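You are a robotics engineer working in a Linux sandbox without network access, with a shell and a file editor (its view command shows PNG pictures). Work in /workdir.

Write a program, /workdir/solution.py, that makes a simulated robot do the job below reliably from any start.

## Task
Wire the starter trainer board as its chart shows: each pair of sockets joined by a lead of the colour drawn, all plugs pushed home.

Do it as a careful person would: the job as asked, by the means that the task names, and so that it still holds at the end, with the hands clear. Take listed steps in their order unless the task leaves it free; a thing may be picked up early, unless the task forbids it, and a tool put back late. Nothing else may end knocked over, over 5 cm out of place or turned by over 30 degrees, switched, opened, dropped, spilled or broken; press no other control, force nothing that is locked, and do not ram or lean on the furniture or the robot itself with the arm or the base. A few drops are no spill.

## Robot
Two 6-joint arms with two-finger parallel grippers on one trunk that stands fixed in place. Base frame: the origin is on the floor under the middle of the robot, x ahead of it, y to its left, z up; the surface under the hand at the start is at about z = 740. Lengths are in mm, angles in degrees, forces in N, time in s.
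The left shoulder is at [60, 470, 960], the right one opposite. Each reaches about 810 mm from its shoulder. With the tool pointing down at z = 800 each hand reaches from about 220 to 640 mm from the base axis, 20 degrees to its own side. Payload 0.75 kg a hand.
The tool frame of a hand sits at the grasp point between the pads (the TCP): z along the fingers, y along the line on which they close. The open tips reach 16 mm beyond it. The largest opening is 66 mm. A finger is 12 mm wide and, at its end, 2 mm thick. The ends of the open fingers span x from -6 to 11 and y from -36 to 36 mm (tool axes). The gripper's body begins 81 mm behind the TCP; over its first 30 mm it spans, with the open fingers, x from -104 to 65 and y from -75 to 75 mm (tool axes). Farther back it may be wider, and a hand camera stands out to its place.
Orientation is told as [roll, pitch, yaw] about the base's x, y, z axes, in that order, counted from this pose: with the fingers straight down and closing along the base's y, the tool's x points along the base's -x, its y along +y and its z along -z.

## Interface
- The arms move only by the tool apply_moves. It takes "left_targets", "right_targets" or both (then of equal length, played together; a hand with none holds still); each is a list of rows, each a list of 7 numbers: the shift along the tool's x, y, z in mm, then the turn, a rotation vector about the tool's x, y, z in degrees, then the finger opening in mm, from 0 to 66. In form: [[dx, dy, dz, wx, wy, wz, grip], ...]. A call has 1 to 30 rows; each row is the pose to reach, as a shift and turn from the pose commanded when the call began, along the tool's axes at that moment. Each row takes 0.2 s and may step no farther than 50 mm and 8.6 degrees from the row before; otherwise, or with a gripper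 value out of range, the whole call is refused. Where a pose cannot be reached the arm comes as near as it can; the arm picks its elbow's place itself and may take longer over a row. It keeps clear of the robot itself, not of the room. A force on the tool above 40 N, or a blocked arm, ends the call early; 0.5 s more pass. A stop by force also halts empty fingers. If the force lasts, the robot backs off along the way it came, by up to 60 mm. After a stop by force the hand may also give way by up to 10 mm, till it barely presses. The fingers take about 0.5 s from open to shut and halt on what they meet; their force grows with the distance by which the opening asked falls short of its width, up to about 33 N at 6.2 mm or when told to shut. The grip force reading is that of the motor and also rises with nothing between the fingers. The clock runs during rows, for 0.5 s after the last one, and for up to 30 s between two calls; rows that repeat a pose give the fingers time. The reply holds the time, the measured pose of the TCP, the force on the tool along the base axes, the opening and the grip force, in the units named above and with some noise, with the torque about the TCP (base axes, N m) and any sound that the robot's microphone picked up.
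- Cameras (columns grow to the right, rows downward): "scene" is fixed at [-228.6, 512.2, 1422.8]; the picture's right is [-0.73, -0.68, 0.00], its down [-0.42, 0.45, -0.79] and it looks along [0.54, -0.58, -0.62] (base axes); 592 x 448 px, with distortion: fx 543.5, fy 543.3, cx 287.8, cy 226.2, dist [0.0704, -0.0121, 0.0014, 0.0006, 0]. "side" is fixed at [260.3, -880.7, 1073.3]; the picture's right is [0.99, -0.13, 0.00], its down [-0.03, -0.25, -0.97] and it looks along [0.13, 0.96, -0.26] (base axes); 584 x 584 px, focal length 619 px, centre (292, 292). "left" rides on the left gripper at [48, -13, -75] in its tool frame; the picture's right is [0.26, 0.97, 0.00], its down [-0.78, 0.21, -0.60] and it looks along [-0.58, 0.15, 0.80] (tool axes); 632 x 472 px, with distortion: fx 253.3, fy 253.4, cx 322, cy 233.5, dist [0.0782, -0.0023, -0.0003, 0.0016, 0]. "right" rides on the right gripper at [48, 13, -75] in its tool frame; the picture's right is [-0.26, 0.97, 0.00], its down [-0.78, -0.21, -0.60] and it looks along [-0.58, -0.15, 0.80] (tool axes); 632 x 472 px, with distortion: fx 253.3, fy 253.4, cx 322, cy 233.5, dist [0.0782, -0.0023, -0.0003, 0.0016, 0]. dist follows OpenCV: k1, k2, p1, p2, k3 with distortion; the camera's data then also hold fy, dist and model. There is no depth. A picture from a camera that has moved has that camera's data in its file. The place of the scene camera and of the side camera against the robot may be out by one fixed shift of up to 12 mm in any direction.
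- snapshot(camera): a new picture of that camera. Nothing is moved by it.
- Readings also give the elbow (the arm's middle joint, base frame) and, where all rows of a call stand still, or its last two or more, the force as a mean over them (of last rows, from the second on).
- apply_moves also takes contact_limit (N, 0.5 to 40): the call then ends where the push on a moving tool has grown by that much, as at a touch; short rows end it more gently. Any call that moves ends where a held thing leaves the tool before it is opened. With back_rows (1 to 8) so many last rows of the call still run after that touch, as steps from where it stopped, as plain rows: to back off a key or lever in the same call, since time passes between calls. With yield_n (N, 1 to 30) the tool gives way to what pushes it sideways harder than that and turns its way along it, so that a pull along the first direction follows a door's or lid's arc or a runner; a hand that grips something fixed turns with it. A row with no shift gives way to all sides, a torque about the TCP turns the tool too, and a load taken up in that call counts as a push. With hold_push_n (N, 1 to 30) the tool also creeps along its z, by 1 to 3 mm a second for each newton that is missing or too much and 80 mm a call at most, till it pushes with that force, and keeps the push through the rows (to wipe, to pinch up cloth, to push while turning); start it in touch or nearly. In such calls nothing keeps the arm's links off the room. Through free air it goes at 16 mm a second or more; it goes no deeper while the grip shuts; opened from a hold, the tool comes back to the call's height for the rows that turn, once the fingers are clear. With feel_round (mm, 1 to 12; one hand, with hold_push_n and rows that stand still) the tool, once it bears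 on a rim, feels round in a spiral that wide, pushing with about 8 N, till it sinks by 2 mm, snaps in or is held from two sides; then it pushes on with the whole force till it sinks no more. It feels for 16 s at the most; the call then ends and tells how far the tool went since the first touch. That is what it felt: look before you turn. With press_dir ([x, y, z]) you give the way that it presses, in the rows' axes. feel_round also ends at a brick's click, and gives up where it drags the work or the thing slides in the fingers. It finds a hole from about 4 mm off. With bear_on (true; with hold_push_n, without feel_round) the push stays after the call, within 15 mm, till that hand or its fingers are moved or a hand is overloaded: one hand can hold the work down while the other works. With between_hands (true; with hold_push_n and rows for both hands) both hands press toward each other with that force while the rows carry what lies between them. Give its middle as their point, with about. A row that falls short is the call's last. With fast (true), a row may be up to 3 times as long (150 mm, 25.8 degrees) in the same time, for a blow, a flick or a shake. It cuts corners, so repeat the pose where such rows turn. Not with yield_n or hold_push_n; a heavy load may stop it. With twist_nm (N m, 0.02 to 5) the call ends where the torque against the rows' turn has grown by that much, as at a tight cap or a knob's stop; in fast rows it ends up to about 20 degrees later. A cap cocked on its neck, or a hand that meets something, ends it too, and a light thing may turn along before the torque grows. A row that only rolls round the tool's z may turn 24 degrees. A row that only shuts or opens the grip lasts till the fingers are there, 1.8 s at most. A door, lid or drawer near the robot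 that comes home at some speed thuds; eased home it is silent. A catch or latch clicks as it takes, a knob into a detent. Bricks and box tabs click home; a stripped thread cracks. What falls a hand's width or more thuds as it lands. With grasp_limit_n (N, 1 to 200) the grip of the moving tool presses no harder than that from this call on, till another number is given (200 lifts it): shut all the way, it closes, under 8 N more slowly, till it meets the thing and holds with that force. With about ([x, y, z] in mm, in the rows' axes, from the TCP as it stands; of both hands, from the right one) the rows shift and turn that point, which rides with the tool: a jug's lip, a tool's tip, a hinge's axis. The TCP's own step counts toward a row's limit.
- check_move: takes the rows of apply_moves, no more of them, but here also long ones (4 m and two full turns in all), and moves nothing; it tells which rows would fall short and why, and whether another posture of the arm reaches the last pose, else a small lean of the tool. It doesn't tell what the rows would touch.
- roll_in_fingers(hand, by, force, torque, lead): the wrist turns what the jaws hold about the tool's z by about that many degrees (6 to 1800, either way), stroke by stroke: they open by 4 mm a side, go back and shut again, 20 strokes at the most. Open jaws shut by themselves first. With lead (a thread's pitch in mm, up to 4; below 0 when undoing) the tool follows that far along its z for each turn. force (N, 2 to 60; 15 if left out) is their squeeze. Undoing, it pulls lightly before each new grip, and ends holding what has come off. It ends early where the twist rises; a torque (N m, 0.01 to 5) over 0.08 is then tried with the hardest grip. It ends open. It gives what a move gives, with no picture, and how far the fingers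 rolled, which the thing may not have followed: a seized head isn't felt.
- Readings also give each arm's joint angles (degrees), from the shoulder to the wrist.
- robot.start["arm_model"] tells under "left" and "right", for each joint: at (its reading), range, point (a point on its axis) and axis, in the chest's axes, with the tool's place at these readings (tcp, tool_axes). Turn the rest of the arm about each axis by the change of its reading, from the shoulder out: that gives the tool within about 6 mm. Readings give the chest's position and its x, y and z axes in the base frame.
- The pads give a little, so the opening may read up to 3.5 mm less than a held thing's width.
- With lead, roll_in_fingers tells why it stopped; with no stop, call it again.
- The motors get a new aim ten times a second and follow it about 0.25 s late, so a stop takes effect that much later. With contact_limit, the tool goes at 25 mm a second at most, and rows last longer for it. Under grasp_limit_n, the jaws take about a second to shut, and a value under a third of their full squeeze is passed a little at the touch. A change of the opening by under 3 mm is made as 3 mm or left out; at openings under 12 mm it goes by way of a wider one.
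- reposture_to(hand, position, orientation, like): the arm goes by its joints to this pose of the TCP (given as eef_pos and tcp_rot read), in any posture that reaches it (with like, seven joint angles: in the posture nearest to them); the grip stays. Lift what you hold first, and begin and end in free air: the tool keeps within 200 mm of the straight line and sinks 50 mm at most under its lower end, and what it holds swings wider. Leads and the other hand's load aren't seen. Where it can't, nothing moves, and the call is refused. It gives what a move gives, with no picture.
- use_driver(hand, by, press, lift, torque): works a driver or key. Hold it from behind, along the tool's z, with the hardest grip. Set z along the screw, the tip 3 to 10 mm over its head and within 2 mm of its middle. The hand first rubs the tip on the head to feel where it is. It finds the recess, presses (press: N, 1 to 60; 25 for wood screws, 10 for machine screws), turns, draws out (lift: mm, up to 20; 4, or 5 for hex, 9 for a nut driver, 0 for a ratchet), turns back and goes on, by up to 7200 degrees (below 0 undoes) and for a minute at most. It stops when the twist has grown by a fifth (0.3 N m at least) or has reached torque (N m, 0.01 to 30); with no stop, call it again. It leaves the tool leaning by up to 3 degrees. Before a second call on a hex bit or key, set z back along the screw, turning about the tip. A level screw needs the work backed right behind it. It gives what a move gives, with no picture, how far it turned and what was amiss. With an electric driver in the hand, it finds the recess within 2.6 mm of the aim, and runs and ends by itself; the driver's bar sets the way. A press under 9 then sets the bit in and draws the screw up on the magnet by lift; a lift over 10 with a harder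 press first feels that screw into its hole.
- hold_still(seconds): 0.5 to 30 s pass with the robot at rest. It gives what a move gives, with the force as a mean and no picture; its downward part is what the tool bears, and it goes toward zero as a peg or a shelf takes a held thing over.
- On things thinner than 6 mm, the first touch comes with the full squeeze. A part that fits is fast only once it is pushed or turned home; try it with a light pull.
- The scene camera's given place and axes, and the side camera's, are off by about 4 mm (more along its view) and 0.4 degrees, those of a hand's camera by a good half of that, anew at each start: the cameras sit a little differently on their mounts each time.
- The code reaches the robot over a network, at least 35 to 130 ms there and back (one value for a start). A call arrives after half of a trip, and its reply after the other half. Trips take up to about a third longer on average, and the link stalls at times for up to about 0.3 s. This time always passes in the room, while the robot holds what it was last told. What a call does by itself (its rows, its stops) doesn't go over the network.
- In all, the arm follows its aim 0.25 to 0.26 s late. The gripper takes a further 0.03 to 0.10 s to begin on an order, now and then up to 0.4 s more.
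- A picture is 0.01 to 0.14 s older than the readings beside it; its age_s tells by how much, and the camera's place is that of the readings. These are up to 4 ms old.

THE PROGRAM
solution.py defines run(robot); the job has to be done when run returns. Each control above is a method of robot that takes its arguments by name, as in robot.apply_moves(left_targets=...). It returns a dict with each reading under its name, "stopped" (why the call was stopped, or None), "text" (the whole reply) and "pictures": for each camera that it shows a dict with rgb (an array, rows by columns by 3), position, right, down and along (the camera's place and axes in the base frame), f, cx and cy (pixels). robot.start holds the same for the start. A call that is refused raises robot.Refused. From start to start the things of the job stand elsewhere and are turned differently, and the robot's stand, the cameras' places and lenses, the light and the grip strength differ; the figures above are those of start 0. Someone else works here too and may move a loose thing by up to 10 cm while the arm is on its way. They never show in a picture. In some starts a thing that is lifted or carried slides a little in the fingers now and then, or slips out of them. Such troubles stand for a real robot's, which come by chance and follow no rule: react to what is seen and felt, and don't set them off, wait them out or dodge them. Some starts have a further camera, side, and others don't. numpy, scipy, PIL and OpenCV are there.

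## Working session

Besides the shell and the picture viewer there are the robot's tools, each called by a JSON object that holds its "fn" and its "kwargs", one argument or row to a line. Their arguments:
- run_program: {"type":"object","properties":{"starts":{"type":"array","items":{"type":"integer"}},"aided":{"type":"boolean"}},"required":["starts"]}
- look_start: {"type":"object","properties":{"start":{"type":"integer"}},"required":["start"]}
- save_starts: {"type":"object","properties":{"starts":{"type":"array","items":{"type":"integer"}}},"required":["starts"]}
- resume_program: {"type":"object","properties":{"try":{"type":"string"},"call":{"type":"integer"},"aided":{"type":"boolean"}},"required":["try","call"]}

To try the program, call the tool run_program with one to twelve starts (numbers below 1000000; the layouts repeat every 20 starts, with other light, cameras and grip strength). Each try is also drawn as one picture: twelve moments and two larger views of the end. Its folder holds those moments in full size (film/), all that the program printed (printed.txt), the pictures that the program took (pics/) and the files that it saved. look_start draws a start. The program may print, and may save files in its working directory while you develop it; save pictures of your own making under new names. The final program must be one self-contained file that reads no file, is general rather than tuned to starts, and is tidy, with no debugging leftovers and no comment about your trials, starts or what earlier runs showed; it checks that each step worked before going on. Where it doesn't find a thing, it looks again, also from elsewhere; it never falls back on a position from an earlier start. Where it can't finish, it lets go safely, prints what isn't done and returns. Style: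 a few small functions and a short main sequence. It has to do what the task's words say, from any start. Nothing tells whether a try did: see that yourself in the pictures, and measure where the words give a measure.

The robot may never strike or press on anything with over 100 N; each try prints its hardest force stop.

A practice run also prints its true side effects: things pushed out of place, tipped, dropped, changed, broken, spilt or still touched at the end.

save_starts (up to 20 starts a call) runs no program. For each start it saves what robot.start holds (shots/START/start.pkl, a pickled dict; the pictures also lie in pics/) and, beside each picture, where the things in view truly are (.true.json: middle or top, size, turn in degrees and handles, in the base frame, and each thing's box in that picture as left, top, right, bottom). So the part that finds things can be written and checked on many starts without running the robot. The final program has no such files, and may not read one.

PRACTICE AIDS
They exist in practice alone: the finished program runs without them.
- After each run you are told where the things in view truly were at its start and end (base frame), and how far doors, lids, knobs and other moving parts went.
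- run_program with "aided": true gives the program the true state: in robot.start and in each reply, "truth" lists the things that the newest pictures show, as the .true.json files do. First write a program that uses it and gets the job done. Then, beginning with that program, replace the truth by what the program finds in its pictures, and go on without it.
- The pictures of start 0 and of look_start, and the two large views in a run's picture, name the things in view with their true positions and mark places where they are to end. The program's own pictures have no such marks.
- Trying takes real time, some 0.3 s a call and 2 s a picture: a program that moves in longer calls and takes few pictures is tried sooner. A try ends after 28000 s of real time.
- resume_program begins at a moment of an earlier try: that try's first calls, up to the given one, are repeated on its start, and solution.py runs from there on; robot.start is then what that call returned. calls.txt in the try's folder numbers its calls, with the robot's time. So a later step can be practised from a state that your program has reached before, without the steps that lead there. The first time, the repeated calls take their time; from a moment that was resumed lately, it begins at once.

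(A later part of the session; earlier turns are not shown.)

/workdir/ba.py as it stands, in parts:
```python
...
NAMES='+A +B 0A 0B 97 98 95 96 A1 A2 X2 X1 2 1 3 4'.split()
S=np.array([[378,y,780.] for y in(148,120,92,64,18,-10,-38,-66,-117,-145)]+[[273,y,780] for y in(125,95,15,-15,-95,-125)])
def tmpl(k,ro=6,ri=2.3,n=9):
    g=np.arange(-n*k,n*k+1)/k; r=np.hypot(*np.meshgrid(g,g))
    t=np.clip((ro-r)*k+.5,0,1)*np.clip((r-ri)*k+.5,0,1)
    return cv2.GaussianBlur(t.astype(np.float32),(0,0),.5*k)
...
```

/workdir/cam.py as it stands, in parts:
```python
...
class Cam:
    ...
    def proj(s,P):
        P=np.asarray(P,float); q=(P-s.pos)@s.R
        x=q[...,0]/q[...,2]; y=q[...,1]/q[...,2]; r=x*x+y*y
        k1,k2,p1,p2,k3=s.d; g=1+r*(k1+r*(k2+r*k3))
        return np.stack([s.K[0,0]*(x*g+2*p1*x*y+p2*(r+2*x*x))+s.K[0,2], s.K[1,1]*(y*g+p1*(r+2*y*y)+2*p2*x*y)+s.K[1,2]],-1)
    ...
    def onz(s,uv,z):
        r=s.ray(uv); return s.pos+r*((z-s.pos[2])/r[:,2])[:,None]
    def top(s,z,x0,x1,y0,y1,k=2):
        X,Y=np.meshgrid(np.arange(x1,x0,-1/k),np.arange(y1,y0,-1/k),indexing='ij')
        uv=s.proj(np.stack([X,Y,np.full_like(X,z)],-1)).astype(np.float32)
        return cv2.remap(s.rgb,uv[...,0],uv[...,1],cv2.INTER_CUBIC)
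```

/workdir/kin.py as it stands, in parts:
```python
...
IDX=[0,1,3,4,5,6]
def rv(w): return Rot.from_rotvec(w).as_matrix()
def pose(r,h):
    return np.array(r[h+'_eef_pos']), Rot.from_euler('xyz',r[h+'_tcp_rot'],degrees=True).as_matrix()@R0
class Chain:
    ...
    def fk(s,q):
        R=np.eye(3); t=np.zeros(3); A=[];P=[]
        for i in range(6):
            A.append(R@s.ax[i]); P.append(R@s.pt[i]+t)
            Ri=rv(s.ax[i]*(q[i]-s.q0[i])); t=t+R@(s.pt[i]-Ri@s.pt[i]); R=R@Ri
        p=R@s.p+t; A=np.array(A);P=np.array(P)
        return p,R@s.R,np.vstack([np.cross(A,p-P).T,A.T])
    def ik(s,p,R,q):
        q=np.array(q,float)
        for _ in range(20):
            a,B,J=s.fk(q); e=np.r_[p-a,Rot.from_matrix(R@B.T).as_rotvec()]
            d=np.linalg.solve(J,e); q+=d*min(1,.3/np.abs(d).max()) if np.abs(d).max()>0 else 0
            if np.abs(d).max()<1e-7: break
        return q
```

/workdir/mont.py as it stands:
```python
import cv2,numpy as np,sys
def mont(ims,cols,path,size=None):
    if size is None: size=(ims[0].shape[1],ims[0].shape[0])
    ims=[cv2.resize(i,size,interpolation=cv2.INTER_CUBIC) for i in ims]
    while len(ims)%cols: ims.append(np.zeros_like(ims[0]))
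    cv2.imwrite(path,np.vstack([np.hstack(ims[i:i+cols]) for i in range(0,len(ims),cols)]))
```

View /workdir/v/a.png

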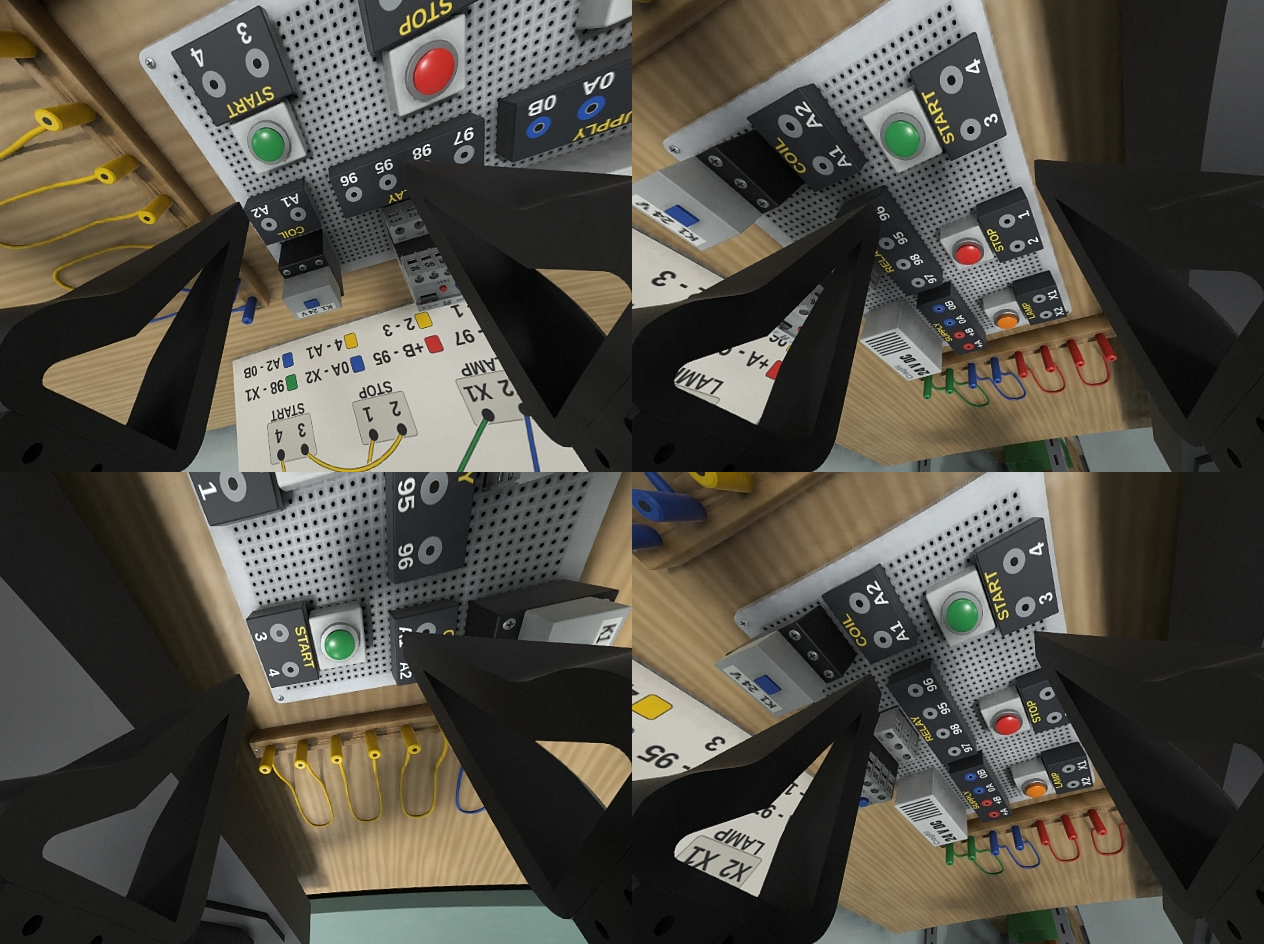

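View /workdir/v/b.png

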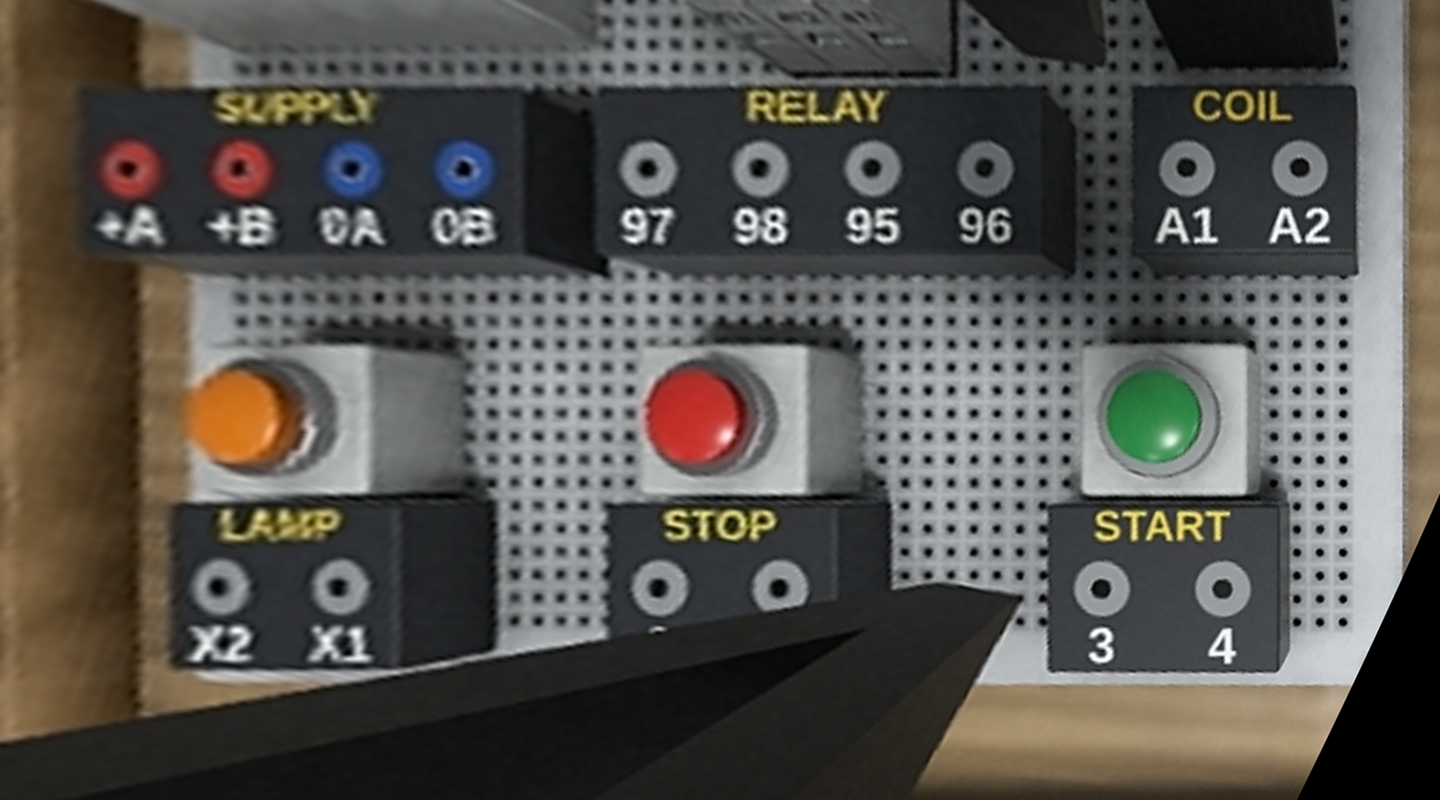

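```bash
cd /workdir; sed -i 's/def tmpl(k,ro=6,ri=2.3,n=9)/def tmpl(k,ro=7,ri=2.3,n=9)/; s/-117,-145/-116,-144/; s/\[\[378,y,780.\]/[[377,y,780.]/' ba.py; python3 ba.py 2>/dev/null | awk '{print $1,$2,$(NF)}' | tr '\n' ';'; cat > ba3.py <<'E'
from ba import *
st=pickle.load(open('shots/0/start.pkl','rb'))
L=pickle.load(open('runs/003_start0/log.pkl','rb'))
O=pickle.load(open('obs.pkl','rb'))
PL=np.array([[219+36*i,s*220,792.] for s in(1,-1) for i in range(8)])
def holes(c,P,k=4,n=6):
    out=[]
    for i,p in enumerate(P):
        uv=c.proj(p)
        if not(12<uv[0]<620 and 12<uv[1]<460) or (p-c.pos)@c.R[:,2]<30: continue
        T=c.top(p[2],p[0]-12,p[0]+12,p[1]-12,p[1]+12,k).max(2).astype(np.float32)
        g=np.arange(-4*k,4*k+1)/k; r=np.hypot(*np.meshgrid(g,g)); t=cv2.GaussianBlur(np.clip((r-2.1)*k+.5,0,1).astype(np.float32),(0,0),.5*k)
        m=cv2.matchTemplate(T,t,cv2.TM_CCOEFF_NORMED); m=cv2.resize(m,None,fx=4,fy=4,interpolation=cv2.INTER_CUBIC)
        a,b=np.unravel_index(m.argmax(),m.shape)
        if m.max()>.8: out.append((i,c.proj([p[0]+12-((a+.5)/4-.5+4*k)/k,p[1]+12-((b+.5)/4-.5+4*k)/k,p[2]])))
    return out
D={'left':[],'right':[]}
for n,c,c2,x,i,uv,res in O:
    e=L[n];h=e['h']; ok=np.linalg.norm(res,axis=1)<1
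    if 33<n<52 and n%4 or n>121 and n%4: continue
    ch=Chain(st,h); p,R=pose(e['r'],h); q=ch.ik(p,R,np.radians(np.array(e['r'][h+'_joint angles'])[IDX]))
    H=holes(c2,PL)
    D[h].append(dict(n=n,c=c,q=q,i=i[ok],uv=uv[ok],pi=[a for a,b in H],puv=np.array([b for a,b in H]).reshape(-1,2),qc=ch.ik(*e['cmd'],q),p=p,R=R))
for h in D:
    ch=Chain(st,h)
    print(np.mean([d['R'].T@(d['c'].pos-d['p']) for d in D[h]],0),np.std([d['R'].T@(d['c'].pos-d['p']) for d in D[h]],0))
    def cam(d,x):
        q=d['q']; J=ch.fk(q)[2]; g=J[2]/400
        a,B,_=ch.fk(q); p,R,_=ch.fk(q+np.radians(x[:6]+x[12:18]*g+x[18:24]*np.clip(np.degrees(d['qc']-q)*3,-1,1)))
        c=copy.copy(d['c']); c.pos=p+R@(B.T@(c.pos-a)+x[6:9]); c.R=R@rv(np.radians(x[9:12]))@B.T@c.R; return c
    for use in(0,1,2):
      def f(x):
        out=[]
        for d in D[h]:
            c=cam(d,x); out.append((c.proj((S[d['i']]-[325,0,0])@rv([0,0,np.radians(x[27])]).T+[325,0,0]+x[24:27])-d['uv']).ravel())
            if len(d['pi']): out.append((c.proj(PL[d['pi']])-d['puv']).ravel())
        return np.concatenate(out+[x[:6]*.05,x[6:9]*.2,x[9:12]*2,x[12:18]*(.1 if use else 100),x[18:24]*(.1 if use>1 else 100)])
      r=least_squares(f,np.zeros(28),loss='soft_l1',f_scale=.5)
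      print(h,r.x[:6],r.x[6:12],r.x[12:18],r.x[18:24],r.x[24:],np.percentile(np.abs(r.fun),[50,90,99]))
    for d in D[h][::2]:
        c=cam(d,r.x); P=(S[d['i']]-[325,0,0])@rv([0,0,np.radians(r.x[27])]).T+[325,0,0]+r.x[24:27]
        print(d['n'],len(P),len(d['pi']),(c.onz(d['uv'],P[0,2])-P).mean(0),(c.onz(d['puv'],792)-PL[d['pi']]).mean(0) if len(d['pi']) else '')
E
python3 ba3.py
```

```text
1 right 0.07;2 right 0.24;4 right 0.13;5 right 0.02;6 right 0.98;7 right 0.09;8 right 0.03;9 right 0.08;10 none none;11 right 2.25;14 none none;15 right 0.28;16 right 0.09;17 right 0.12;18 none none;19 right 0.14;20 right 0.36;21 right 0.27;24 none none;25 none none;26 none none;27 none none;28 right 0.35;29 none none;30 none none;31 none none;33 none none;34 none none;35 none none;36 none none;37 none none;38 none none;39 none none;40 none none;41 none none;42 none none;43 none none;44 none none;45 none none;46 none none;47 none none;48 none none;49 none none;50 none none;51 none none;89 left 0.47;90 left 0.52;92 left 1.09;93 left 0.22;94 left 0.18;95 left 0.2;96 left 0.05;97 left 0.06;98 left 0.74;99 left 0.22;102 left 0.17;103 left 0.26;104 left 0.21;105 left 0.08;106 left 0.44;107 left 0.13;108 left 0.45;109 left 0.14;112 left 0.83;113 left 0.15;114 left 0.21;115 left 0.13;116 left 0.09;117 left 0.82;118 left 0.16;119 left 0.89;121 left 0.48;122 left 0.65;123 left 0.3;124 left 0.26;125 left 0.46;126 left 0.44;127 left 0.34;128 left 0.34;129 left 0.58;130 left 0.52;131 left 0.31;132 left 0.09;133 left 0.13;134 left 0.2;135 left 0.13;136 left 0.12;137 left 0.21;138 left 0.13;139 left 0.1;[ 47.26 -12.38 -74.92] [0.52 0.72 0.19]
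left [ 0.63 -0.31  0.64  0.03 -1.73  2.09] [ 2.09  1.04  1.99  0.2  -0.23  0.01] [-0. -0. -0.  0. -0.  0.] [ 0.03  0.    0.   -0.    0.01  0.  ] [-3.13 -0.1  -2.57 -0.11] [0.29 0.8  1.94]
left [ 0.64 -2.1   1.28 -0.01 -1.37  2.1 ] [ 1.65  0.92  6.95  0.16 -0.11  0.  ] [ 0.   -0.93  0.77 -1.44 -3.42  0.  ] [ 0.04 -0.    0.01 -0.    0.    0.  ] [-3.13  0.23 -2.32 -0.12] [0.26 0.76 1.47]
left [ 0.64 -2.08  1.22  0.   -1.39  2.1 ] [ 1.63  0.93  6.86  0.16 -0.11  0.  ] [-0.   -0.91  0.67 -1.46 -3.31 -0.  ] [ 0.04 -0.    0.01 -0.01  0.01  0.  ] [-3.13  0.23 -2.32 -0.12] [0.27 0.75 1.36]
89 15 7 [-0.06  0.01  0.  ] [-0.35  0.32  0.  ]
92 7 5 [0.73 0.43 0.  ] [0.45 0.43 0.  ]
94 8 4 [0.14 0.16 0.  ] [-0.1  -0.07  0.  ]
96 12 2 [-0.31 -0.19  0.  ] [-0.44 -0.4   0.  ]
98 10 3 [-0.06  0.01  0.  ] [-0.02 -0.03  0.  ]
102 6 4 [-0.06  0.37  0.  ] [0.28 1.06 0.  ]
104 6 6 [ 0.4  -0.32  0.  ] [ 0.79 -0.27  0.  ]
106 5 5 [ 0.5  -0.07  0.  ] [0.94 0.02 0.  ]
108 5 4 [-0.13  0.3   0.  ] [0.4  0.41 0.  ]
112 15 4 [ 0.23 -0.2   0.  ] [-0.46 -0.68  0.  ]
114 10 2 [ 0.   -0.45  0.  ] [-0.52 -0.11  0.  ]
116 14 2 [0.17 0.17 0.  ] [-0.22 -0.2   0.  ]
118 10 3 [-0.34 -0.2   0.  ] [-0.88  0.47  0.  ]
121 9 2 [0.01 0.2  0.  ] [0.05 0.08 0.  ]
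128 9 3 [-0.27 -0.23  0.  ] [-0.13 -0.46  0.  ]
136 7 4 [0.24 0.45 0.  ] [0.1  0.11 0.  ]
[ 48.1   12.81 -74.7 ] [0.28 0.42 0.15]
right [-0.11 -0.24  0.13  1.07 -0.63  5.21] [ 2.64  0.91 -1.29 -0.02 -0.26 -0.  ] [ 0. -0. -0. -0. -0. -0.] [0.01 0.   0.   0.   0.   0.  ] [-2.97  0.16 -2.11  0.04] [0.14 0.43 1.09]
right [-0.14 -1.06  0.14  1.09 -0.49  5.19] [ 2.14  0.96  1.25 -0.02 -0.11 -0.01] [ 0.   -0.36 -0.16 -1.24 -1.33 -0.03] [ 0.01 -0.01  0.01  0.   -0.    0.  ] [-3.   -0.08 -1.97  0.03] [0.11 0.37 0.88]
right [-0.14 -1.17 -0.14  1.07 -0.48  5.2 ] [ 2.14  0.98  1.47 -0.04 -0.11 -0.01] [ 0.   -0.41 -0.61 -1.33 -1.43 -0.03] [ 0.02 -0.03  0.01  0.01 -0.01  0.03] [-3.01 -0.17 -2.    0.03] [0.12 0.35 0.78]
1 15 8 [-0.02  0.07  0.  ] [-0.1  -0.01  0.  ]
4 9 2 [ 0.04 -0.16  0.  ] [ 0.02 -0.3   0.  ]
6 8 6 [0.13 0.2  0.  ] [0.05 0.05 0.  ]
8 6 2 [-0.07  0.18  0.  ] [-0.07  0.17  0.  ]
11 8 3 [ 0.03 -0.15  0.  ] [ 0.09 -0.21  0.  ]
16 10 5 [-0.06 -0.14  0.  ] [-0.05 -0.33  0.  ]
19 10 6 [-0.04  0.27  0.  ] [ 0.06 -0.12  0.  ]
21 12 6 [-0.12 -0.17  0.  ] [-0.31 -0.22  0.  ]
```

```bash
cd /workdir; python3 - <<'E'
from kin import *
from cam import *
np.set_printoptions(precision=4,suppress=True,linewidth=200)
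for s in (0,1,2,3):
    st=pickle.load(open(f'shots/{s}/start.pkl','rb'))
    for h in('left','right'):
        c=Cam(st['pictures'][h]); ch=Chain(st,h); p,R=pose(st,h)
        print(s,h,ch.R.T@(c.pos-p),(ch.R.T@c.R).T.ravel(),c.K.ravel()[[0,2,4,5]],c.d, ch.p-p)
E
python3 -c "
from mont import *
for h in ('left','right'):
    ims=[cv2.imread(f'/workdir/shots/{s}/pics/000_{h}.png')[130:260,200:460] for s in range(20)]
    for i in ims:
        i[::20,::20]=(0,255,255)
    mont(ims,5,f'/workdir/v/{h}.png',(390,195))
"
```

```text
0 left [ 46.6163 -11.9175 -74.9145] [ 0.2559  0.9667 -0.0008 -0.776   0.2049 -0.5965 -0.5765  0.1533  0.8026] [253.3 322.  253.4 233.5] [ 0.0782 -0.0023 -0.0003  0.0016  0.    ] [-0.1  0.4  0. ]
0 right [ 48.4028  12.7707 -74.797 ] [-0.2558  0.9667 -0.0001 -0.7765 -0.2055 -0.5957 -0.5759 -0.1523  0.8032] [253.3 322.  253.4 233.5] [ 0.0782 -0.0023 -0.0003  0.0016  0.    ] [-0.2  0.3  0.1]
1 left [ 48.3586 -12.2913 -74.9444] [ 0.2572  0.9664 -0.0008 -0.7756  0.2059 -0.5967 -0.5765  0.154   0.8025] [253.3 322.  253.4 233.5] [ 0.0782 -0.0023 -0.0003  0.0016  0.    ] [0.  0.  0.2]
1 right [ 47.1703  12.373  -74.6737] [-0.2547  0.967  -0.0007 -0.7762 -0.2049 -0.5963 -0.5768 -0.1513  0.8027] [253.3 322.  253.4 233.5] [ 0.0782 -0.0023 -0.0003  0.0016  0.    ] [0.  0.2 0.1]
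2 left [ 47.8    -11.843  -74.7933] [ 0.2568  0.9665 -0.0003 -0.7758  0.206  -0.5965 -0.5764  0.1534  0.8026] [253.3 322.  253.4 233.5] [ 0.0782 -0.0023 -0.0003  0.0016  0.    ] [-0.1  0.  -0.2]
2 right [ 47.7248  11.9349 -74.7562] [-0.2552  0.9669 -0.0004 -0.7761 -0.2051 -0.5963 -0.5766 -0.1519  0.8028] [253.3 322.  253.4 233.5] [ 0.0782 -0.0023 -0.0003  0.0016  0.    ] [ 0.1 -0.1 -0.1]
3 left [ 46.311  -13.1493 -74.7825] [ 0.2553  0.9669  0.0006 -0.7759  0.2052 -0.5966 -0.5769  0.1519  0.8026] [253.3 322.  253.4 233.5] [ 0.0782 -0.0023 -0.0003  0.0016  0.    ] [0.  0.2 0.1]
3 right [ 47.9079  13.2288 -74.3973] [-0.2567  0.9665  0.0007 -0.7757 -0.2056 -0.5967 -0.5765 -0.1538  0.8025] [253.3 322.  253.4 233.5] [ 0.0782 -0.0023 -0.0003  0.0016  0.    ] [ 0.   0.2 -0.1]
```

View /workdir/v/left.png

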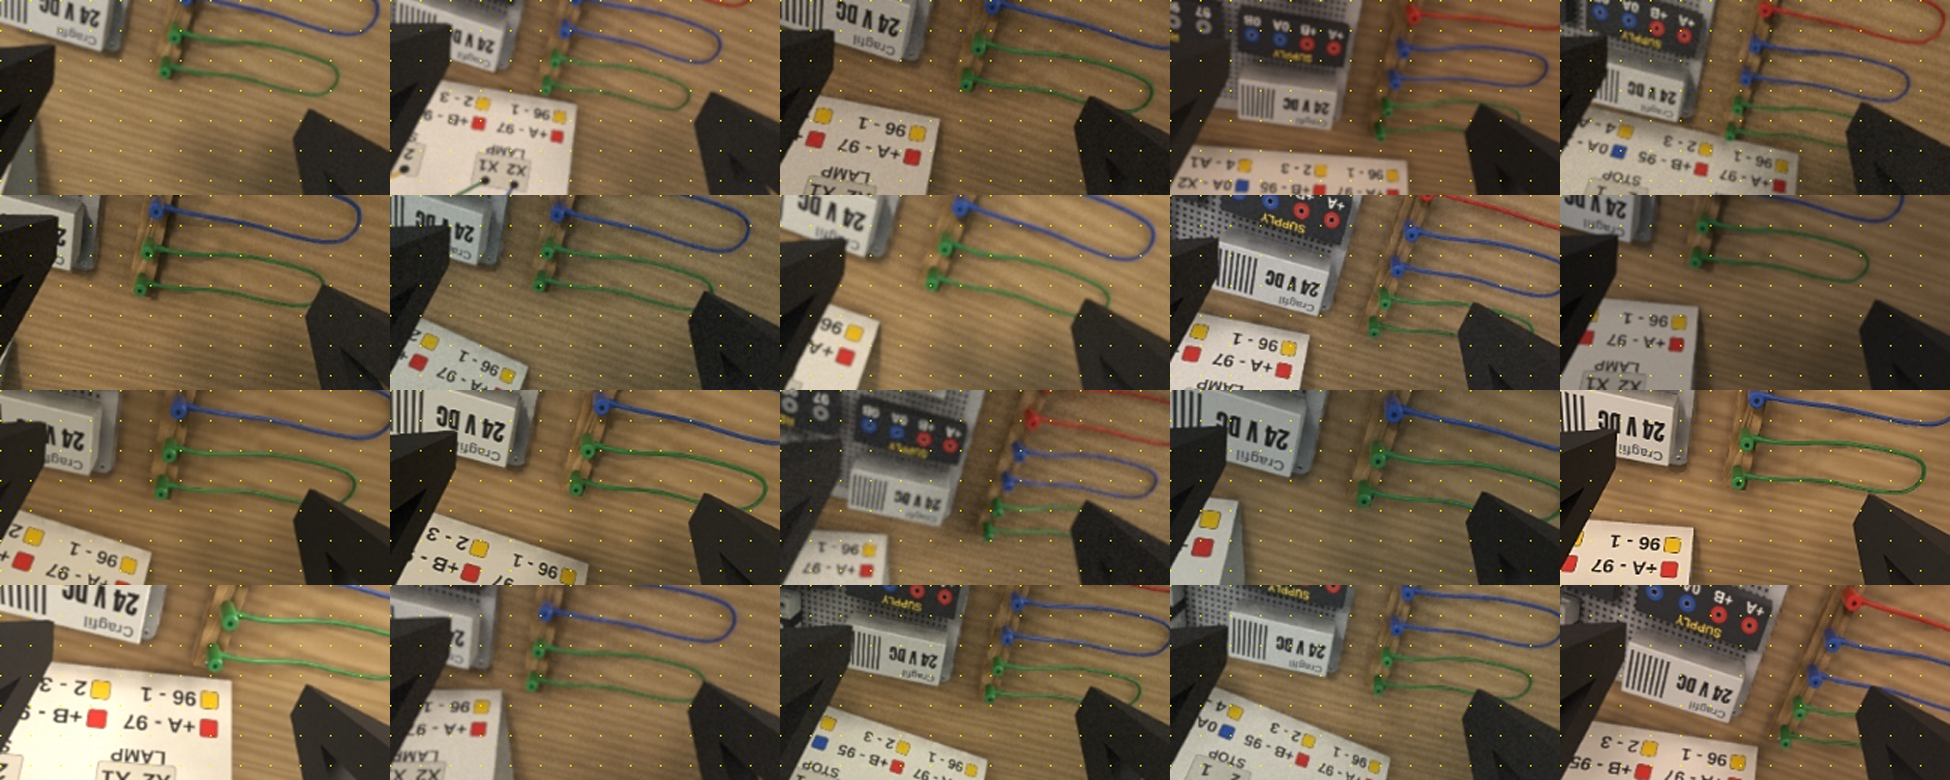

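```bash
cd /workdir; python3 - <<'E'
from kin import *
from cam import *
np.set_printoptions(precision=2,suppress=True,linewidth=200)
L=pickle.load(open('runs/003_start0/log.pkl','rb'))
for h in ('right','left'):
    A=[];b=[];N=[];W=[]
    for n,e in enumerate(L):
        if 'pic' not in e or e['h']!=h: continue
        c=Cam(e['pic']); p,R=pose(e['r'],h)
        A.append(np.c_[R,np.eye(3)]); b.append(c.pos-p); N.append(n); W.append(R.T@c.R)
    x=np.linalg.lstsq(np.vstack(A+[np.c_[np.zeros((3,3)),.1*np.eye(3)]]),np.concatenate(b+[np.zeros(3)]),rcond=None)[0]; print(x)
    res=np.array([bb-a@x for a,bb in zip(A,b)]); print(res.std(0)); print(res[:12].T)
    M=Rot.from_matrix(W).mean(); print(M.as_matrix().T.round(4).tolist(), M.as_rotvec(degrees=True),(Rot.from_matrix(W)*M.inv()).as_rotvec(degrees=True).std(0))
E
```

```text
[ 47.68  12.65 -74.74  -0.6    0.03   0.01]
[0.17 0.18 0.16]
[[-0.08  0.06 -0.14 -0.22  0.06 -0.12  0.05 -0.06  0.15  0.05 -0.11 -0.26]
 [-0.1   0.02 -0.41  0.04  0.36 -0.37  0.05  0.05 -0.04 -0.06 -0.01 -0.03]
 [-0.28  0.06 -0.3   0.    0.04 -0.   -0.02 -0.03 -0.12  0.06 -0.01 -0.15]]
[[-0.2558, 0.9667, -0.0005], [-0.776, -0.2056, -0.5963], [-0.5766, -0.1521, 0.8028]] [-25.69 -33.32 100.8 ] [0.05 0.04 0.03]
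[ 47.71 -12.61 -75.56   0.89   0.5   -0.7 ]
[0.16 0.16 0.18]
[[-0.04  0.08  0.03 -0.05  0.17  0.14 -0.23 -0.25  0.08 -0.1   0.01 -0.17]
 [-0.    0.1  -0.32  0.29 -0.15  0.   -0.04 -0.15  0.03 -0.01 -0.06  0.07]
 [ 0.17  0.15  0.23  0.12 -0.11  0.03  0.2  -0.08 -0.17  0.07  0.03  0.25]]
[[0.2563, 0.9666, -0.0005], [-0.776, 0.2055, -0.5963], [-0.5763, 0.1532, 0.8027]] [-31.16 -23.93  72.43] [0.04 0.05 0.03]
```

```bash
cd /workdir; mkdir -p src; cat > src/core.py <<'E'
import copy, pickle, time
import cv2
import numpy as np
from scipy import ndimage
from scipy.optimize import least_squares
from scipy.spatial.transform import Rotation

np.set_printoptions(precision=2, suppress=True, linewidth=200)
UP = np.array([0., 0., 1.])
DOWN_POSE = np.diag([-1., 1., -1.])
JOINTS = [0, 1, 3, 4, 5, 6]
NAMES = '+A +B 0A 0B 97 98 95 96 A1 A2 X2 X1 2 1 3 4'.split()
LAYOUT = np.array([[52., y, 0] for y in (148, 120, 92, 64, 18, -10, -38, -66, -116, -144)]
                  + [[-52., y, 0] for y in (125, 95, 15, -15, -95, -125)])
LOG = []


def turn(degrees):
    return cv2.Rodrigues(np.radians(np.asarray(degrees, float)))[0]


def turn_of(R):
    return Rotation.from_matrix(R).as_rotvec(degrees=True)


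def unit(v):
    return v / np.linalg.norm(v, axis=-1, keepdims=True)


def nearest_rotation(columns):
    U, _, V = np.linalg.svd(np.array(columns, float).T)
    return U @ V


class View:
    def __init__(self, picture):
        self.rgb = picture['rgb']
        self.pos = np.array(picture['position'], float)
        self.R = nearest_rotation([picture['right'], picture['down'], picture['along']])
        self.K = np.array([[picture['f'], 0, picture['cx']], [0, picture.get('fy', picture['f']), picture['cy']], [0, 0, 1.]])
        self.dist = np.array(picture.get('dist', np.zeros(5)), float)

    def placed(self, pos, R):
        view = copy.copy(self)
        view.pos, view.R = pos, R
        return view

    def pixels(self, points):
        q = (np.asarray(points, float) - self.pos) @ self.R
        depth = np.maximum(q[..., 2], 1.)
        x, y = np.clip(q[..., 0] / depth, -3, 3), np.clip(q[..., 1] / depth, -3, 3)
        r = x * x + y * y
        k1, k2, p1, p2, k3 = self.dist
        g = 1 + r * (k1 + r * (k2 + r * k3))
        return np.stack([self.K[0, 0] * (x * g + 2 * p1 * x * y + p2 * (r + 2 * x * x)) + self.K[0, 2],
                         self.K[1, 1] * (y * g + p1 * (r + 2 * y * y) + 2 * p2 * x * y) + self.K[1, 2]], -1)

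    def rays(self, pixels):
        n = cv2.undistortPoints(np.array(pixels, float).reshape(-1, 1, 2), self.K, self.dist).reshape(-1, 2)
        return unit(np.c_[n, np.ones(len(n))] @ self.R.T)

    def on_level(self, pixels, z):
        rays = self.rays(pixels)
        return self.pos + rays * ((z - self.pos[2]) / rays[:, 2])[:, None]

    def sees(self, points, margin=8):
        uv = self.pixels(points)
        size = np.array(self.rgb.shape[1::-1])
        return np.all((uv > margin) & (uv < size - margin), -1) & ((points - self.pos) @ self.R[:, 2] > 20)

    def plan(self, centre, half, scale, image=None):
        steps = np.arange(-round(half * scale), round(half * scale) + 1) / scale
        X, Y = np.meshgrid(steps, steps, indexing='ij')
        uv = self.pixels(centre + np.stack([X, Y, 0 * X], -1)).astype(np.float32)
        return cv2.remap(self.rgb if image is None else image, uv[..., 0], uv[..., 1], cv2.INTER_LINEAR)


def ring_scores(view, centre, reach, scale, outer, size):
    steps = np.arange(-round(size * scale), round(size * scale) + 1) / scale
    r = np.hypot(*np.meshgrid(steps, steps))
    ring = np.clip((outer - r) * scale + .5, 0, 1) * np.clip((r - 2.2) * scale + .5, 0, 1)
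    ring = cv2.GaussianBlur(ring.astype(np.float32), (0, 0), .5 * scale)
    plan = view.plan(centre, reach + size, scale).max(2).astype(np.float32)
    return cv2.matchTemplate(plan, ring, cv2.TM_CCOEFF_NORMED)


def find_rings(view, centre, reach, scale=3, outer=7, size=9, least=.75):
    m = ring_scores(view, centre, reach, scale, outer, size)
    peaks = (m == ndimage.maximum_filter(m, 4 * scale + 1)) & (m > least)
    found = []
    for i, j in np.argwhere(peaks[1:-1, 1:-1]) + 1:
        di = (m[i - 1, j] - m[i + 1, j]) / min(2 * (m[i - 1, j] - 2 * m[i, j] + m[i + 1, j]), -1e-6)
        dj = (m[i, j - 1] - m[i, j + 1]) / min(2 * (m[i, j - 1] - 2 * m[i, j] + m[i, j + 1]), -1e-6)
        found.append((m[i, j], centre + (np.array([i + di, j + dj, len(m) // 2]) - len(m) // 2) / scale))
    return np.array([p for _, p in sorted(found, key=lambda f: -f[0])]).reshape(-1, 3)


def find_plug_tops(view, centre, reach, least=.8):
    return find_rings(view, centre, reach, 4, 99, 4, least)


def match_layout(rings):
    found, model = rings[:, 0] + 1j * rings[:, 1], LAYOUT[:, 0] + 1j * LAYOUT[:, 1]
    a, b = np.triu_indices(len(found), 1)
    c, d = np.nonzero(np.abs(model[:, None] - model) > 90)
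    gain = (found[a] - found[b])[:, None] / (model[c] - model[d])
    i, j = np.nonzero(np.abs(np.abs(gain) - 1) < .15)
    if not len(i):
        return [], []
    placed = found[a[i], None] + gain[i, j, None] * (model - model[c[j], None])
    gaps = np.abs(placed[:, :, None] - found)
    best = gaps[np.clip(1 - gaps.min(2) / 10, 0, 1).sum(1).argmax()]
    sockets = np.nonzero(best.min(1) < 8)[0]
    return sockets, best.argmin(1)[sockets]


class Arm:
    def __init__(self, robot, side):
        self.robot, self.side = robot, side
        self.sign = s = 1 if side == 'left' else -1
        start = robot.start
        model, chest = start['arm_model'][side], np.array(start['chest position'])
        self.q0 = np.array(model['at'])[JOINTS]
        self.points = np.array(model['point'])[JOINTS] + chest
        self.axes = unit(np.array(model['axis'])[JOINTS])
        self.tcp0, self.R0 = np.array(model['tcp']) + chest, nearest_rotation(model['tool_axes'])
        self.mount_R = nearest_rotation([[.256 * s, .9667, 0], [-.776, .2055 * s, -.5963], [-.5765, .1527 * s, .8027]])
        self.mount_p = np.array([47.7, -12.63 * s, -74.75])
        self.errors = np.zeros(15)
        self.lag = np.array([[-.22, -1.5, -.42, -.05, -.3, -.45], [.18, .6, .45, .25, .28, -.02]])
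        self.grip = 66.
        self.q = self.q0.copy()
        self.bias = np.zeros(3)
        self.bias = self.tool_of(View(start['pictures'][side]))[0] - self.read_pose(start)[0]
        self.aim = self.read_pose(start)
        self.note(start)

    def chain(self, q):
        R, t, axes, points = np.eye(3), np.zeros(3), [], []
        for axis, point, angle in zip(self.axes, self.points, q - self.q0):
            axes.append(R @ axis)
            points.append(R @ point + t)
            R = R @ turn(axis * angle)
            t = points[-1] - R @ point
        p, axes = R @ self.tcp0 + t, np.array(axes)
        return p, R @ self.R0, np.vstack([np.radians(np.cross(axes, p - np.array(points))).T, axes.T])

    def true_chain(self, q, errors=None):
        e = self.errors if errors is None else errors
        sag = np.zeros(6)
        sag[[1, 2, 4]] = e[12:] * (self.chain(q)[2][2, [1, 2, 4]] / 7)
        return self.chain(q + e[:6] + sag)

    def joints_for(self, p, R, q, chain):
        q = q.copy()
        for _ in range(30):
            here, facing, J = chain(q)
            miss = np.r_[p - here, turn_of(R @ facing.T)]
            if np.abs(miss).max() < .003:
                return q
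            step = np.linalg.solve(J, miss)
            q += step * min(1, 15 / np.abs(step).max())
        return None

    def read_pose(self, reply):
        R = Rotation.from_euler('xyz', reply[self.side + '_tcp_rot'], degrees=True).as_matrix() @ DOWN_POSE
        return np.array(reply[self.side + '_eef_pos']) + self.bias, R

    def tool_of(self, view):
        R = view.R @ self.mount_R.T
        return view.pos - R @ self.mount_p, R

    def note(self, reply):
        self.reply = reply
        q = np.array(reply[self.side + '_joint angles'])[JOINTS]
        exact = self.joints_for(*self.read_pose(reply), q, self.chain)
        self.q = q if exact is None else exact
        self.width = reply[self.side + '_width']

    @property
    def pose(self):
        return self.true_chain(self.q)[:2]

    def camera(self, view, errors=None):
        e = self.errors if errors is None else errors
        p, R, _ = self.true_chain(view.q, e)
        return view.placed(p + R @ (self.mount_p + e[6:9]), R @ turn(e[9:12]) @ self.mount_R)

    def look(self, tag=''):
        picture = self.robot.snapshot(camera=self.side)['pictures'][self.side]
        view = View(picture)
        view.q = self.q = self.joints_for(*self.tool_of(view), self.q, self.chain)
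        view = self.camera(view)
        LOG.append(dict(kind='view', tag=tag, side=self.side, view=view.__dict__, pose=self.pose, width=self.width, errors=self.errors.copy(), t=self.reply['time_s']))
        return view

    def play(self, aims, grips, **options):
        p0, R0 = self.aim
        rows, last = [], np.zeros(6)
        for q, grip in zip(aims, grips):
            p, R, _ = self.chain(q)
            row = np.r_[R0.T @ (p - p0), turn_of(R0.T @ R)]
            rows.append([*map(float, row), float(grip)])
        reply = self.robot.apply_moves(**{self.side + '_targets': rows}, **options)
        self.aim, self.q_aim, self.grip = (p, R), aims[-1], grips[-1]
        self.note(reply)
        LOG.append(dict(kind='move', side=self.side, aims=np.array(aims), q=self.q, reply={k: v for k, v in reply.items() if k != 'pictures'}))
        if reply['stopped']:
            print('STOPPED', reply['text'])
        return reply

    def path(self, poses, speed):
        (p0, R0), q, out = self.pose, self.q, []
        for p1, R1 in poses:
            w = turn_of(R1 @ R0.T)
            n = int(max(np.linalg.norm(p1 - p0) / speed, np.linalg.norm(w) / 6.5)) + 1
            for k in range(1, n + 1):
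                q = self.joints_for(p0 + (p1 - p0) * k / n, turn(w * k / n) @ R0, q, self.true_chain)
                out.append(q)
            p0, R0 = p1, R1
        return out

    def move(self, *poses, grip=None, speed=22, rest=1, extra=0):
        path = self.path(poses, speed)
        aims, here = [], self.q
        way = np.zeros(6)
        for q in path:
            moves = np.abs(q - here) > .04
            way = np.where(moves, np.sign(q - here), way)
            here = np.where(moves, q, here)
            aims.append(q + self.lag.mean(0) + way * (self.lag[1] - self.lag[0]) / 2 + extra)
        aims += aims[-1:] * rest
        grip = self.grip if grip is None else grip
        before = self.q
        for k in range(0, len(aims), 30):
            self.play(aims[k:k + 30], [grip] * len(aims[k:k + 30]))
        self.way, self.travel = way, self.q - before
        return self.q - path[-1]

    def learn_friction(self):
        for j in np.nonzero(self.way * self.travel > .25)[0]:
            k = int(self.way[j] > 0)
            self.lag[k, j] += .3 * np.clip(self.q_aim[j] - self.q[j] - self.lag[k, j], -.5, .5)


def hand_axes(azimuth, lean):
    """Tool axes with the camera toward the azimuth and the hand leaning over to that side."""
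    return turn([0, 0, azimuth - 180]) @ turn([0, -lean, 0]) @ DOWN_POSE


class Bench:
    def __init__(self, robot):
        self.arms = {side: Arm(robot, side) for side in ('left', 'right')}
        self.board = None
        self.plugs = np.array([[219 + 36 * i, s * 220, 792.] for s in (1, -1) for i in range(8)])
        self.sights = {side: [] for side in self.arms}

    def sockets(self, board=None):
        board = self.board if board is None else board
        return LAYOUT @ turn([0, 0, board[3]]).T + board[:3]

    def marks(self, board=None):
        return np.vstack([self.sockets(board), self.plugs])

    def calibrate(self, arm):
        sights = self.sights[arm.side][-25:]
        spread = np.r_[1, 1, 1, 2, 3, 4, 2, 2, 2, .25, .25, .25, .7, .7, .7] * 4
        def misses(e):
            return np.concatenate([(arm.camera(v, e).pixels(self.marks()[i]) - uv).ravel() for v, i, uv in sights] + [e / spread])
        fit = least_squares(misses, arm.errors, loss='soft_l1', f_scale=.5, max_nfev=12)
        arm.errors = fit.x
        print('cal', arm.side, arm.errors, np.percentile(np.abs(fit.fun), [50, 90]))

    def sight(self, arm, view, reach=4, skip=()):
        ids, uv = [], []
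        for i, mark in enumerate(self.marks()):
            if i in skip or not view.sees(mark) or np.linalg.norm(mark - view.pos) > 330:
                continue
            found = find_rings(view, mark, reach) if i < 16 else find_plug_tops(view, mark, reach)
            if len(found):
                ids.append(i)
                uv.append(view.pixels(found[0]))
        if ids:
            self.sights[arm.side].append((view, np.array(ids), np.array(uv)))
            print('sight', ids, np.mean([view.on_level(u, self.marks()[i, 2])[0] - self.marks()[i] for i, u in zip(ids, uv)], 0))
        return ids

    def survey(self, arm):
        s = arm.sign
        for p, az, lean in [([330, 40, 990], 180, -15), ([300, 100, 930], 135, -5), ([290, 170, 900], 100, 15), ([300, 60, 920], 180, 15), ([340, 90, 910], 235, 0)]:
            arm.move((np.array(p) * [1, s, 1], hand_axes(az * s, lean)), rest=2)
            arm.learn_friction()
            view = arm.look('survey')
            if len(self.sights[arm.side]) < 3:
                rings = find_rings(view, np.array([330, 0, 778.]), 230, 2)
                i, j = match_layout(rings)
                print('match', len(rings), len(i))
                if len(i) >= 6:
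                    self.sights[arm.side].append((view, i, view.pixels(rings[j])))
                    self.calibrate(arm)
                    self.sights[arm.side].pop()
            self.sight(arm, arm.camera(view), 5)
            self.calibrate(arm)
E
cat > src/e1.py <<'E'

def settle(arm, p, R, tol=.6, tries=5, **kw):
    for k in range(tries):
        arm.move((p, R), **kw)
        arm.learn_friction()
        miss = arm.pose[0] - p
        print('  settle', miss, turn_of(arm.pose[1] @ R.T))
        if np.linalg.norm(miss) < tol:
            break

def main(robot):
    b = Bench(robot)
    b.board = np.array([322, 0, 778, 0.])
    L, Rr = b.arms['left'], b.arms['right']
    L.move((np.array([300, 330, 1000.]), hand_axes(180, 0)))
    arm = Rr
    b.survey(arm)
    print(arm.lag)
    skip = []
    for pi, sock, az, lean in [(24, '4', -135, 15), (25, 'A1', -90, 15)]:
        top = b.plugs[pi - 16]
        R = hand_axes(az, lean)
        g = top + UP * 1
        arm.move((g + UP * 70, R), (g + UP * 28, R), grip=24)
        v = arm.look('pre'); b.sight(arm, v, skip=skip); b.calibrate(arm)
        settle(arm, g + UP * 20, R)
        settle(arm, g, R, speed=8)
        arm.look('around')
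        arm.play([arm.q_aim] * 2, [0, 0])
        print('closed', arm.width, arm.reply['right_gripper_force'], arm.pose[0] - g)
        arm.look('closed')
        p, R = arm.pose
        tip = R.T @ (top - UP * 46 - p)
        for dz in (5, 10, 15, 25, 40):
            arm.move((p + UP * dz, R), speed=5)
            print('lift', dz, arm.pose[0] - p, arm.reply['right_force'], arm.width)
        arm.look('lifted')
        skip.append(pi)
        s = b.sockets()[NAMES.index(sock)]
        at = s - R @ tip
        arm.move((p + UP * 90, R), (at + UP * 55, R), (at + UP * 15, R))
        v = arm.look('over'); b.sight(arm, v, skip=skip); b.calibrate(arm)
        settle(arm, at + UP * 4, R, speed=8)
        arm.look('near')
        for dz in (0, -3, -6, -9, -12, -15, -18, -22, -26, -30):
            arm.move((at + UP * dz, R), speed=5)
            print('push', dz, arm.pose[0] - at, turn_of(arm.pose[1] @ R.T), arm.reply['right_force'], arm.reply['right_mean force'], arm.width, arm.reply.get('sound'))
            if dz in (-6, -18, -30): arm.look('push')
        print(arm.reply['text'])
        arm.move(arm.pose)
        arm.play([arm.q_aim] * 2, [22, 22])
        arm.move((at + UP * 10, R), speed=8)
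        arm.look('left')
        arm.move((at + UP * 70, R))
        robot.snapshot(camera='side')
        skip.append(NAMES.index(sock))

def run(robot):
    try:
        main(robot)
    finally:
        pickle.dump(LOG, open('log.pkl', 'wb'))
E
cat src/core.py src/e1.py > solution.py; python3 -c "import solution"
```

```text
(no output)
```

{"fn": "run_program", "kwargs": {
  "starts": [0]
}}

```text
start 0: the program crashed; ended at 52 s after 41 calls; force stops 0; side effects: none; picture: runs/004_start0/film.png
truly, at the start (base frame, mm): red patch lead middle [237.0, 323.0, 750.0]; red banana plug middle [219.0, 220.0, 769.0], turned 180.0 degrees; red banana plug middle [255.0, 220.0, 769.0], turned 180.0 degrees; red patch lead middle [309.0, 323.0, 750.0]; red banana plug middle [291.0, 220.0, 769.0], turned 180.0 degrees; red banana plug middle [327.0, 220.0, 769.0], turned 180.0 degrees; blue patch lead middle [381.0, 323.0, 750.0]; blue banana plug middle [363.0, 220.0, 769.0], turned 180.0 degrees; blue banana plug middle [399.0, 220.0, 769.0], turned 180.0 degrees; green patch lead middle [453.0, 323.0, 750.0]; green banana plug middle [435.0, 220.0, 769.0], turned 180.0 degrees; green banana plug middle [471.0, 220.0, 769.0], turned 180.0 degrees; yellow patch lead middle [237.0, -323.0, 750.0]; yellow banana plug middle [219.0, -220.0, 769.0], turned 0.0 degrees; yellow banana plug middle [255.0, -220.0, 769.0], turned 0.0 degrees; yellow patch lead middle [309.0, -323.0, 750.0]
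truly, at the end (base frame, mm): red patch lead middle [237.0, 323.0, 750.0]; red banana plug middle [219.0, 220.0, 769.0], turned 180.0 degrees; red banana plug middle [255.0, 220.0, 769.0], turned 180.0 degrees; red patch lead middle [309.0, 323.0, 750.0]; red banana plug middle [291.0, 220.0, 769.0], turned 180.0 degrees; red banana plug middle [327.0, 220.0, 769.0], turned 180.0 degrees; blue patch lead middle [381.0, 323.0, 750.0]; blue banana plug middle [363.0, 220.0, 769.0], turned 180.0 degrees; blue banana plug middle [399.0, 220.0, 769.0], turned 180.0 degrees; green patch lead middle [453.0, 323.0, 750.0]; green banana plug middle [435.0, 220.0, 769.0], turned 180.0 degrees; green banana plug middle [471.0, 220.0, 769.0], turned 180.0 degrees; yellow patch lead middle [237.0, -323.0, 750.0]; yellow banana plug middle [220.0, -220.0, 769.0], turned 0.0 degrees; yellow banana plug middle [255.0, -220.0, 769.0], turned 0.0 degrees; yellow patch lead middle [309.0, -323.0, 750.0]
 0.18]
sight [0, 1, 2, 3, 4, 5, 6, 7, 8, 9, 14, 15, 25, 26, 27, 28, 29] [-0.29 -0.29  0.  ]
cal right [-0.11 -0.26  0.03  1.09 -0.59  5.26  2.53  0.72 -2.13 -0.06 -0.25  0.02 -0.15  0.03  0.1 ] [0.09 0.25]
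sight [6, 7, 8, 9, 14, 15, 24, 27, 28, 29] [-0.02 -0.04  0.  ]
cal right [-0.1  -0.34  0.04  1.09 -0.64  5.26  2.28  0.73 -2.13 -0.06 -0.2   0.01 -0.19 -0.06  0.22] [0.1  0.26]
[[-0.22 -1.33 -0.29 -0.06 -0.12 -0.25]
 [ 0.16  0.58  0.33  0.25  0.19 -0.02]]
sight [6, 7, 8, 9, 24] [ 1.82 -0.18  0.  ]
cal right [-0.09 -0.18  0.07  1.08 -0.73  5.28  2.1   1.25 -1.96  0.09 -0.18  0.01  0.02 -0.15  0.58] [0.12 0.37]
  settle [ 0.64  0.65 17.03] [ 0.17 -0.35  0.3 ]
  settle [ 0.87  0.45 16.04] [ 0.23 -0.28  0.23]
  settle [ 0.04  0.45 15.33] [ 0.09 -0.28  0.  ]
  settle [ 0.94  1.14 14.74] [ 0.19 -0.48  0.17]
  settle [ 0.94  1.04 14.64] [ 0.19 -0.48  0.17]
  settle [ 2.49  1.69 16.63] [ 0.34 -0.77  0.31]
  settle [ 2.47  0.5  16.61] [ 0.13 -0.72  0.08]
  settle [ 1.55 -0.19 16.39] [-0.11 -0.52 -0.21]
  settle [ 1.36  0.3  17.7 ] [ 0.11 -0.57  0.01]
  settle [ 1.7   0.01 16.82] [ 0.09 -0.45  0.04]
closed 0.0 24.8 [ 1.99  0.5  17.32]
lift 5 [ 2.18  1.79 25.8 ] [0.9, 0.9, -8.1] 0.0
lift 10 [ 2.88  0.1  27.99] [-0.9, 2.3, 5.7] 0.0
lift 15 [-0.72 -2.55 27.56] [-1.5, -1.0, 1.7] 0.0
lift 25 [ 1.28 -0.15 32.91] [0.3, -0.3, -8.1] 0.0
lift 40 [ 1.88  1.3  58.84] [1.9, -1.3, -7.4] 0.0
sight [8, 9, 11, 12, 13, 14, 15, 26, 27, 28, 29, 30] [ 0.15 -0.42  0.  ]
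cal right [-0.07 -0.05 -0.12  1.08 -0.8   5.3   1.94  1.43 -1.92  0.13 -0.17  0.01  0.18 -0.53  1.19] [0.14 0.44]
  settle [ 0.97 -0.25 16.36] [ 0.4  -0.38 -0.49]
  settle [ 0.55 -1.84 14.23] [-0.36 -0.39  0.38]
  settle [-0.53 -1.93 12.24] [-0.3   0.2  -0.88]
  settle [ 0.25 -2.92 11.33] [-0.82 -0.15  0.36]
  settle [-1.11 -2.21 10.75] [-0.53  0.38 -0.39]
Traceback (most recent call last):
  File "solution.py", line 363, in run
    main(robot)
    ~~~~^^^^^^^
  File "solution.py", line 350, in main
    print('push', dz, arm.pose[0] - at, turn_of(arm.pose[1] @ R.T), arm.reply['right_force'], arm.reply['right_mean force'], arm.width, arm.reply.get('sound'))
                                                                                              ~~~~~~~~~^^^^^^^^^^^^^^^^^^^^
KeyError: 'right_mean force'
```

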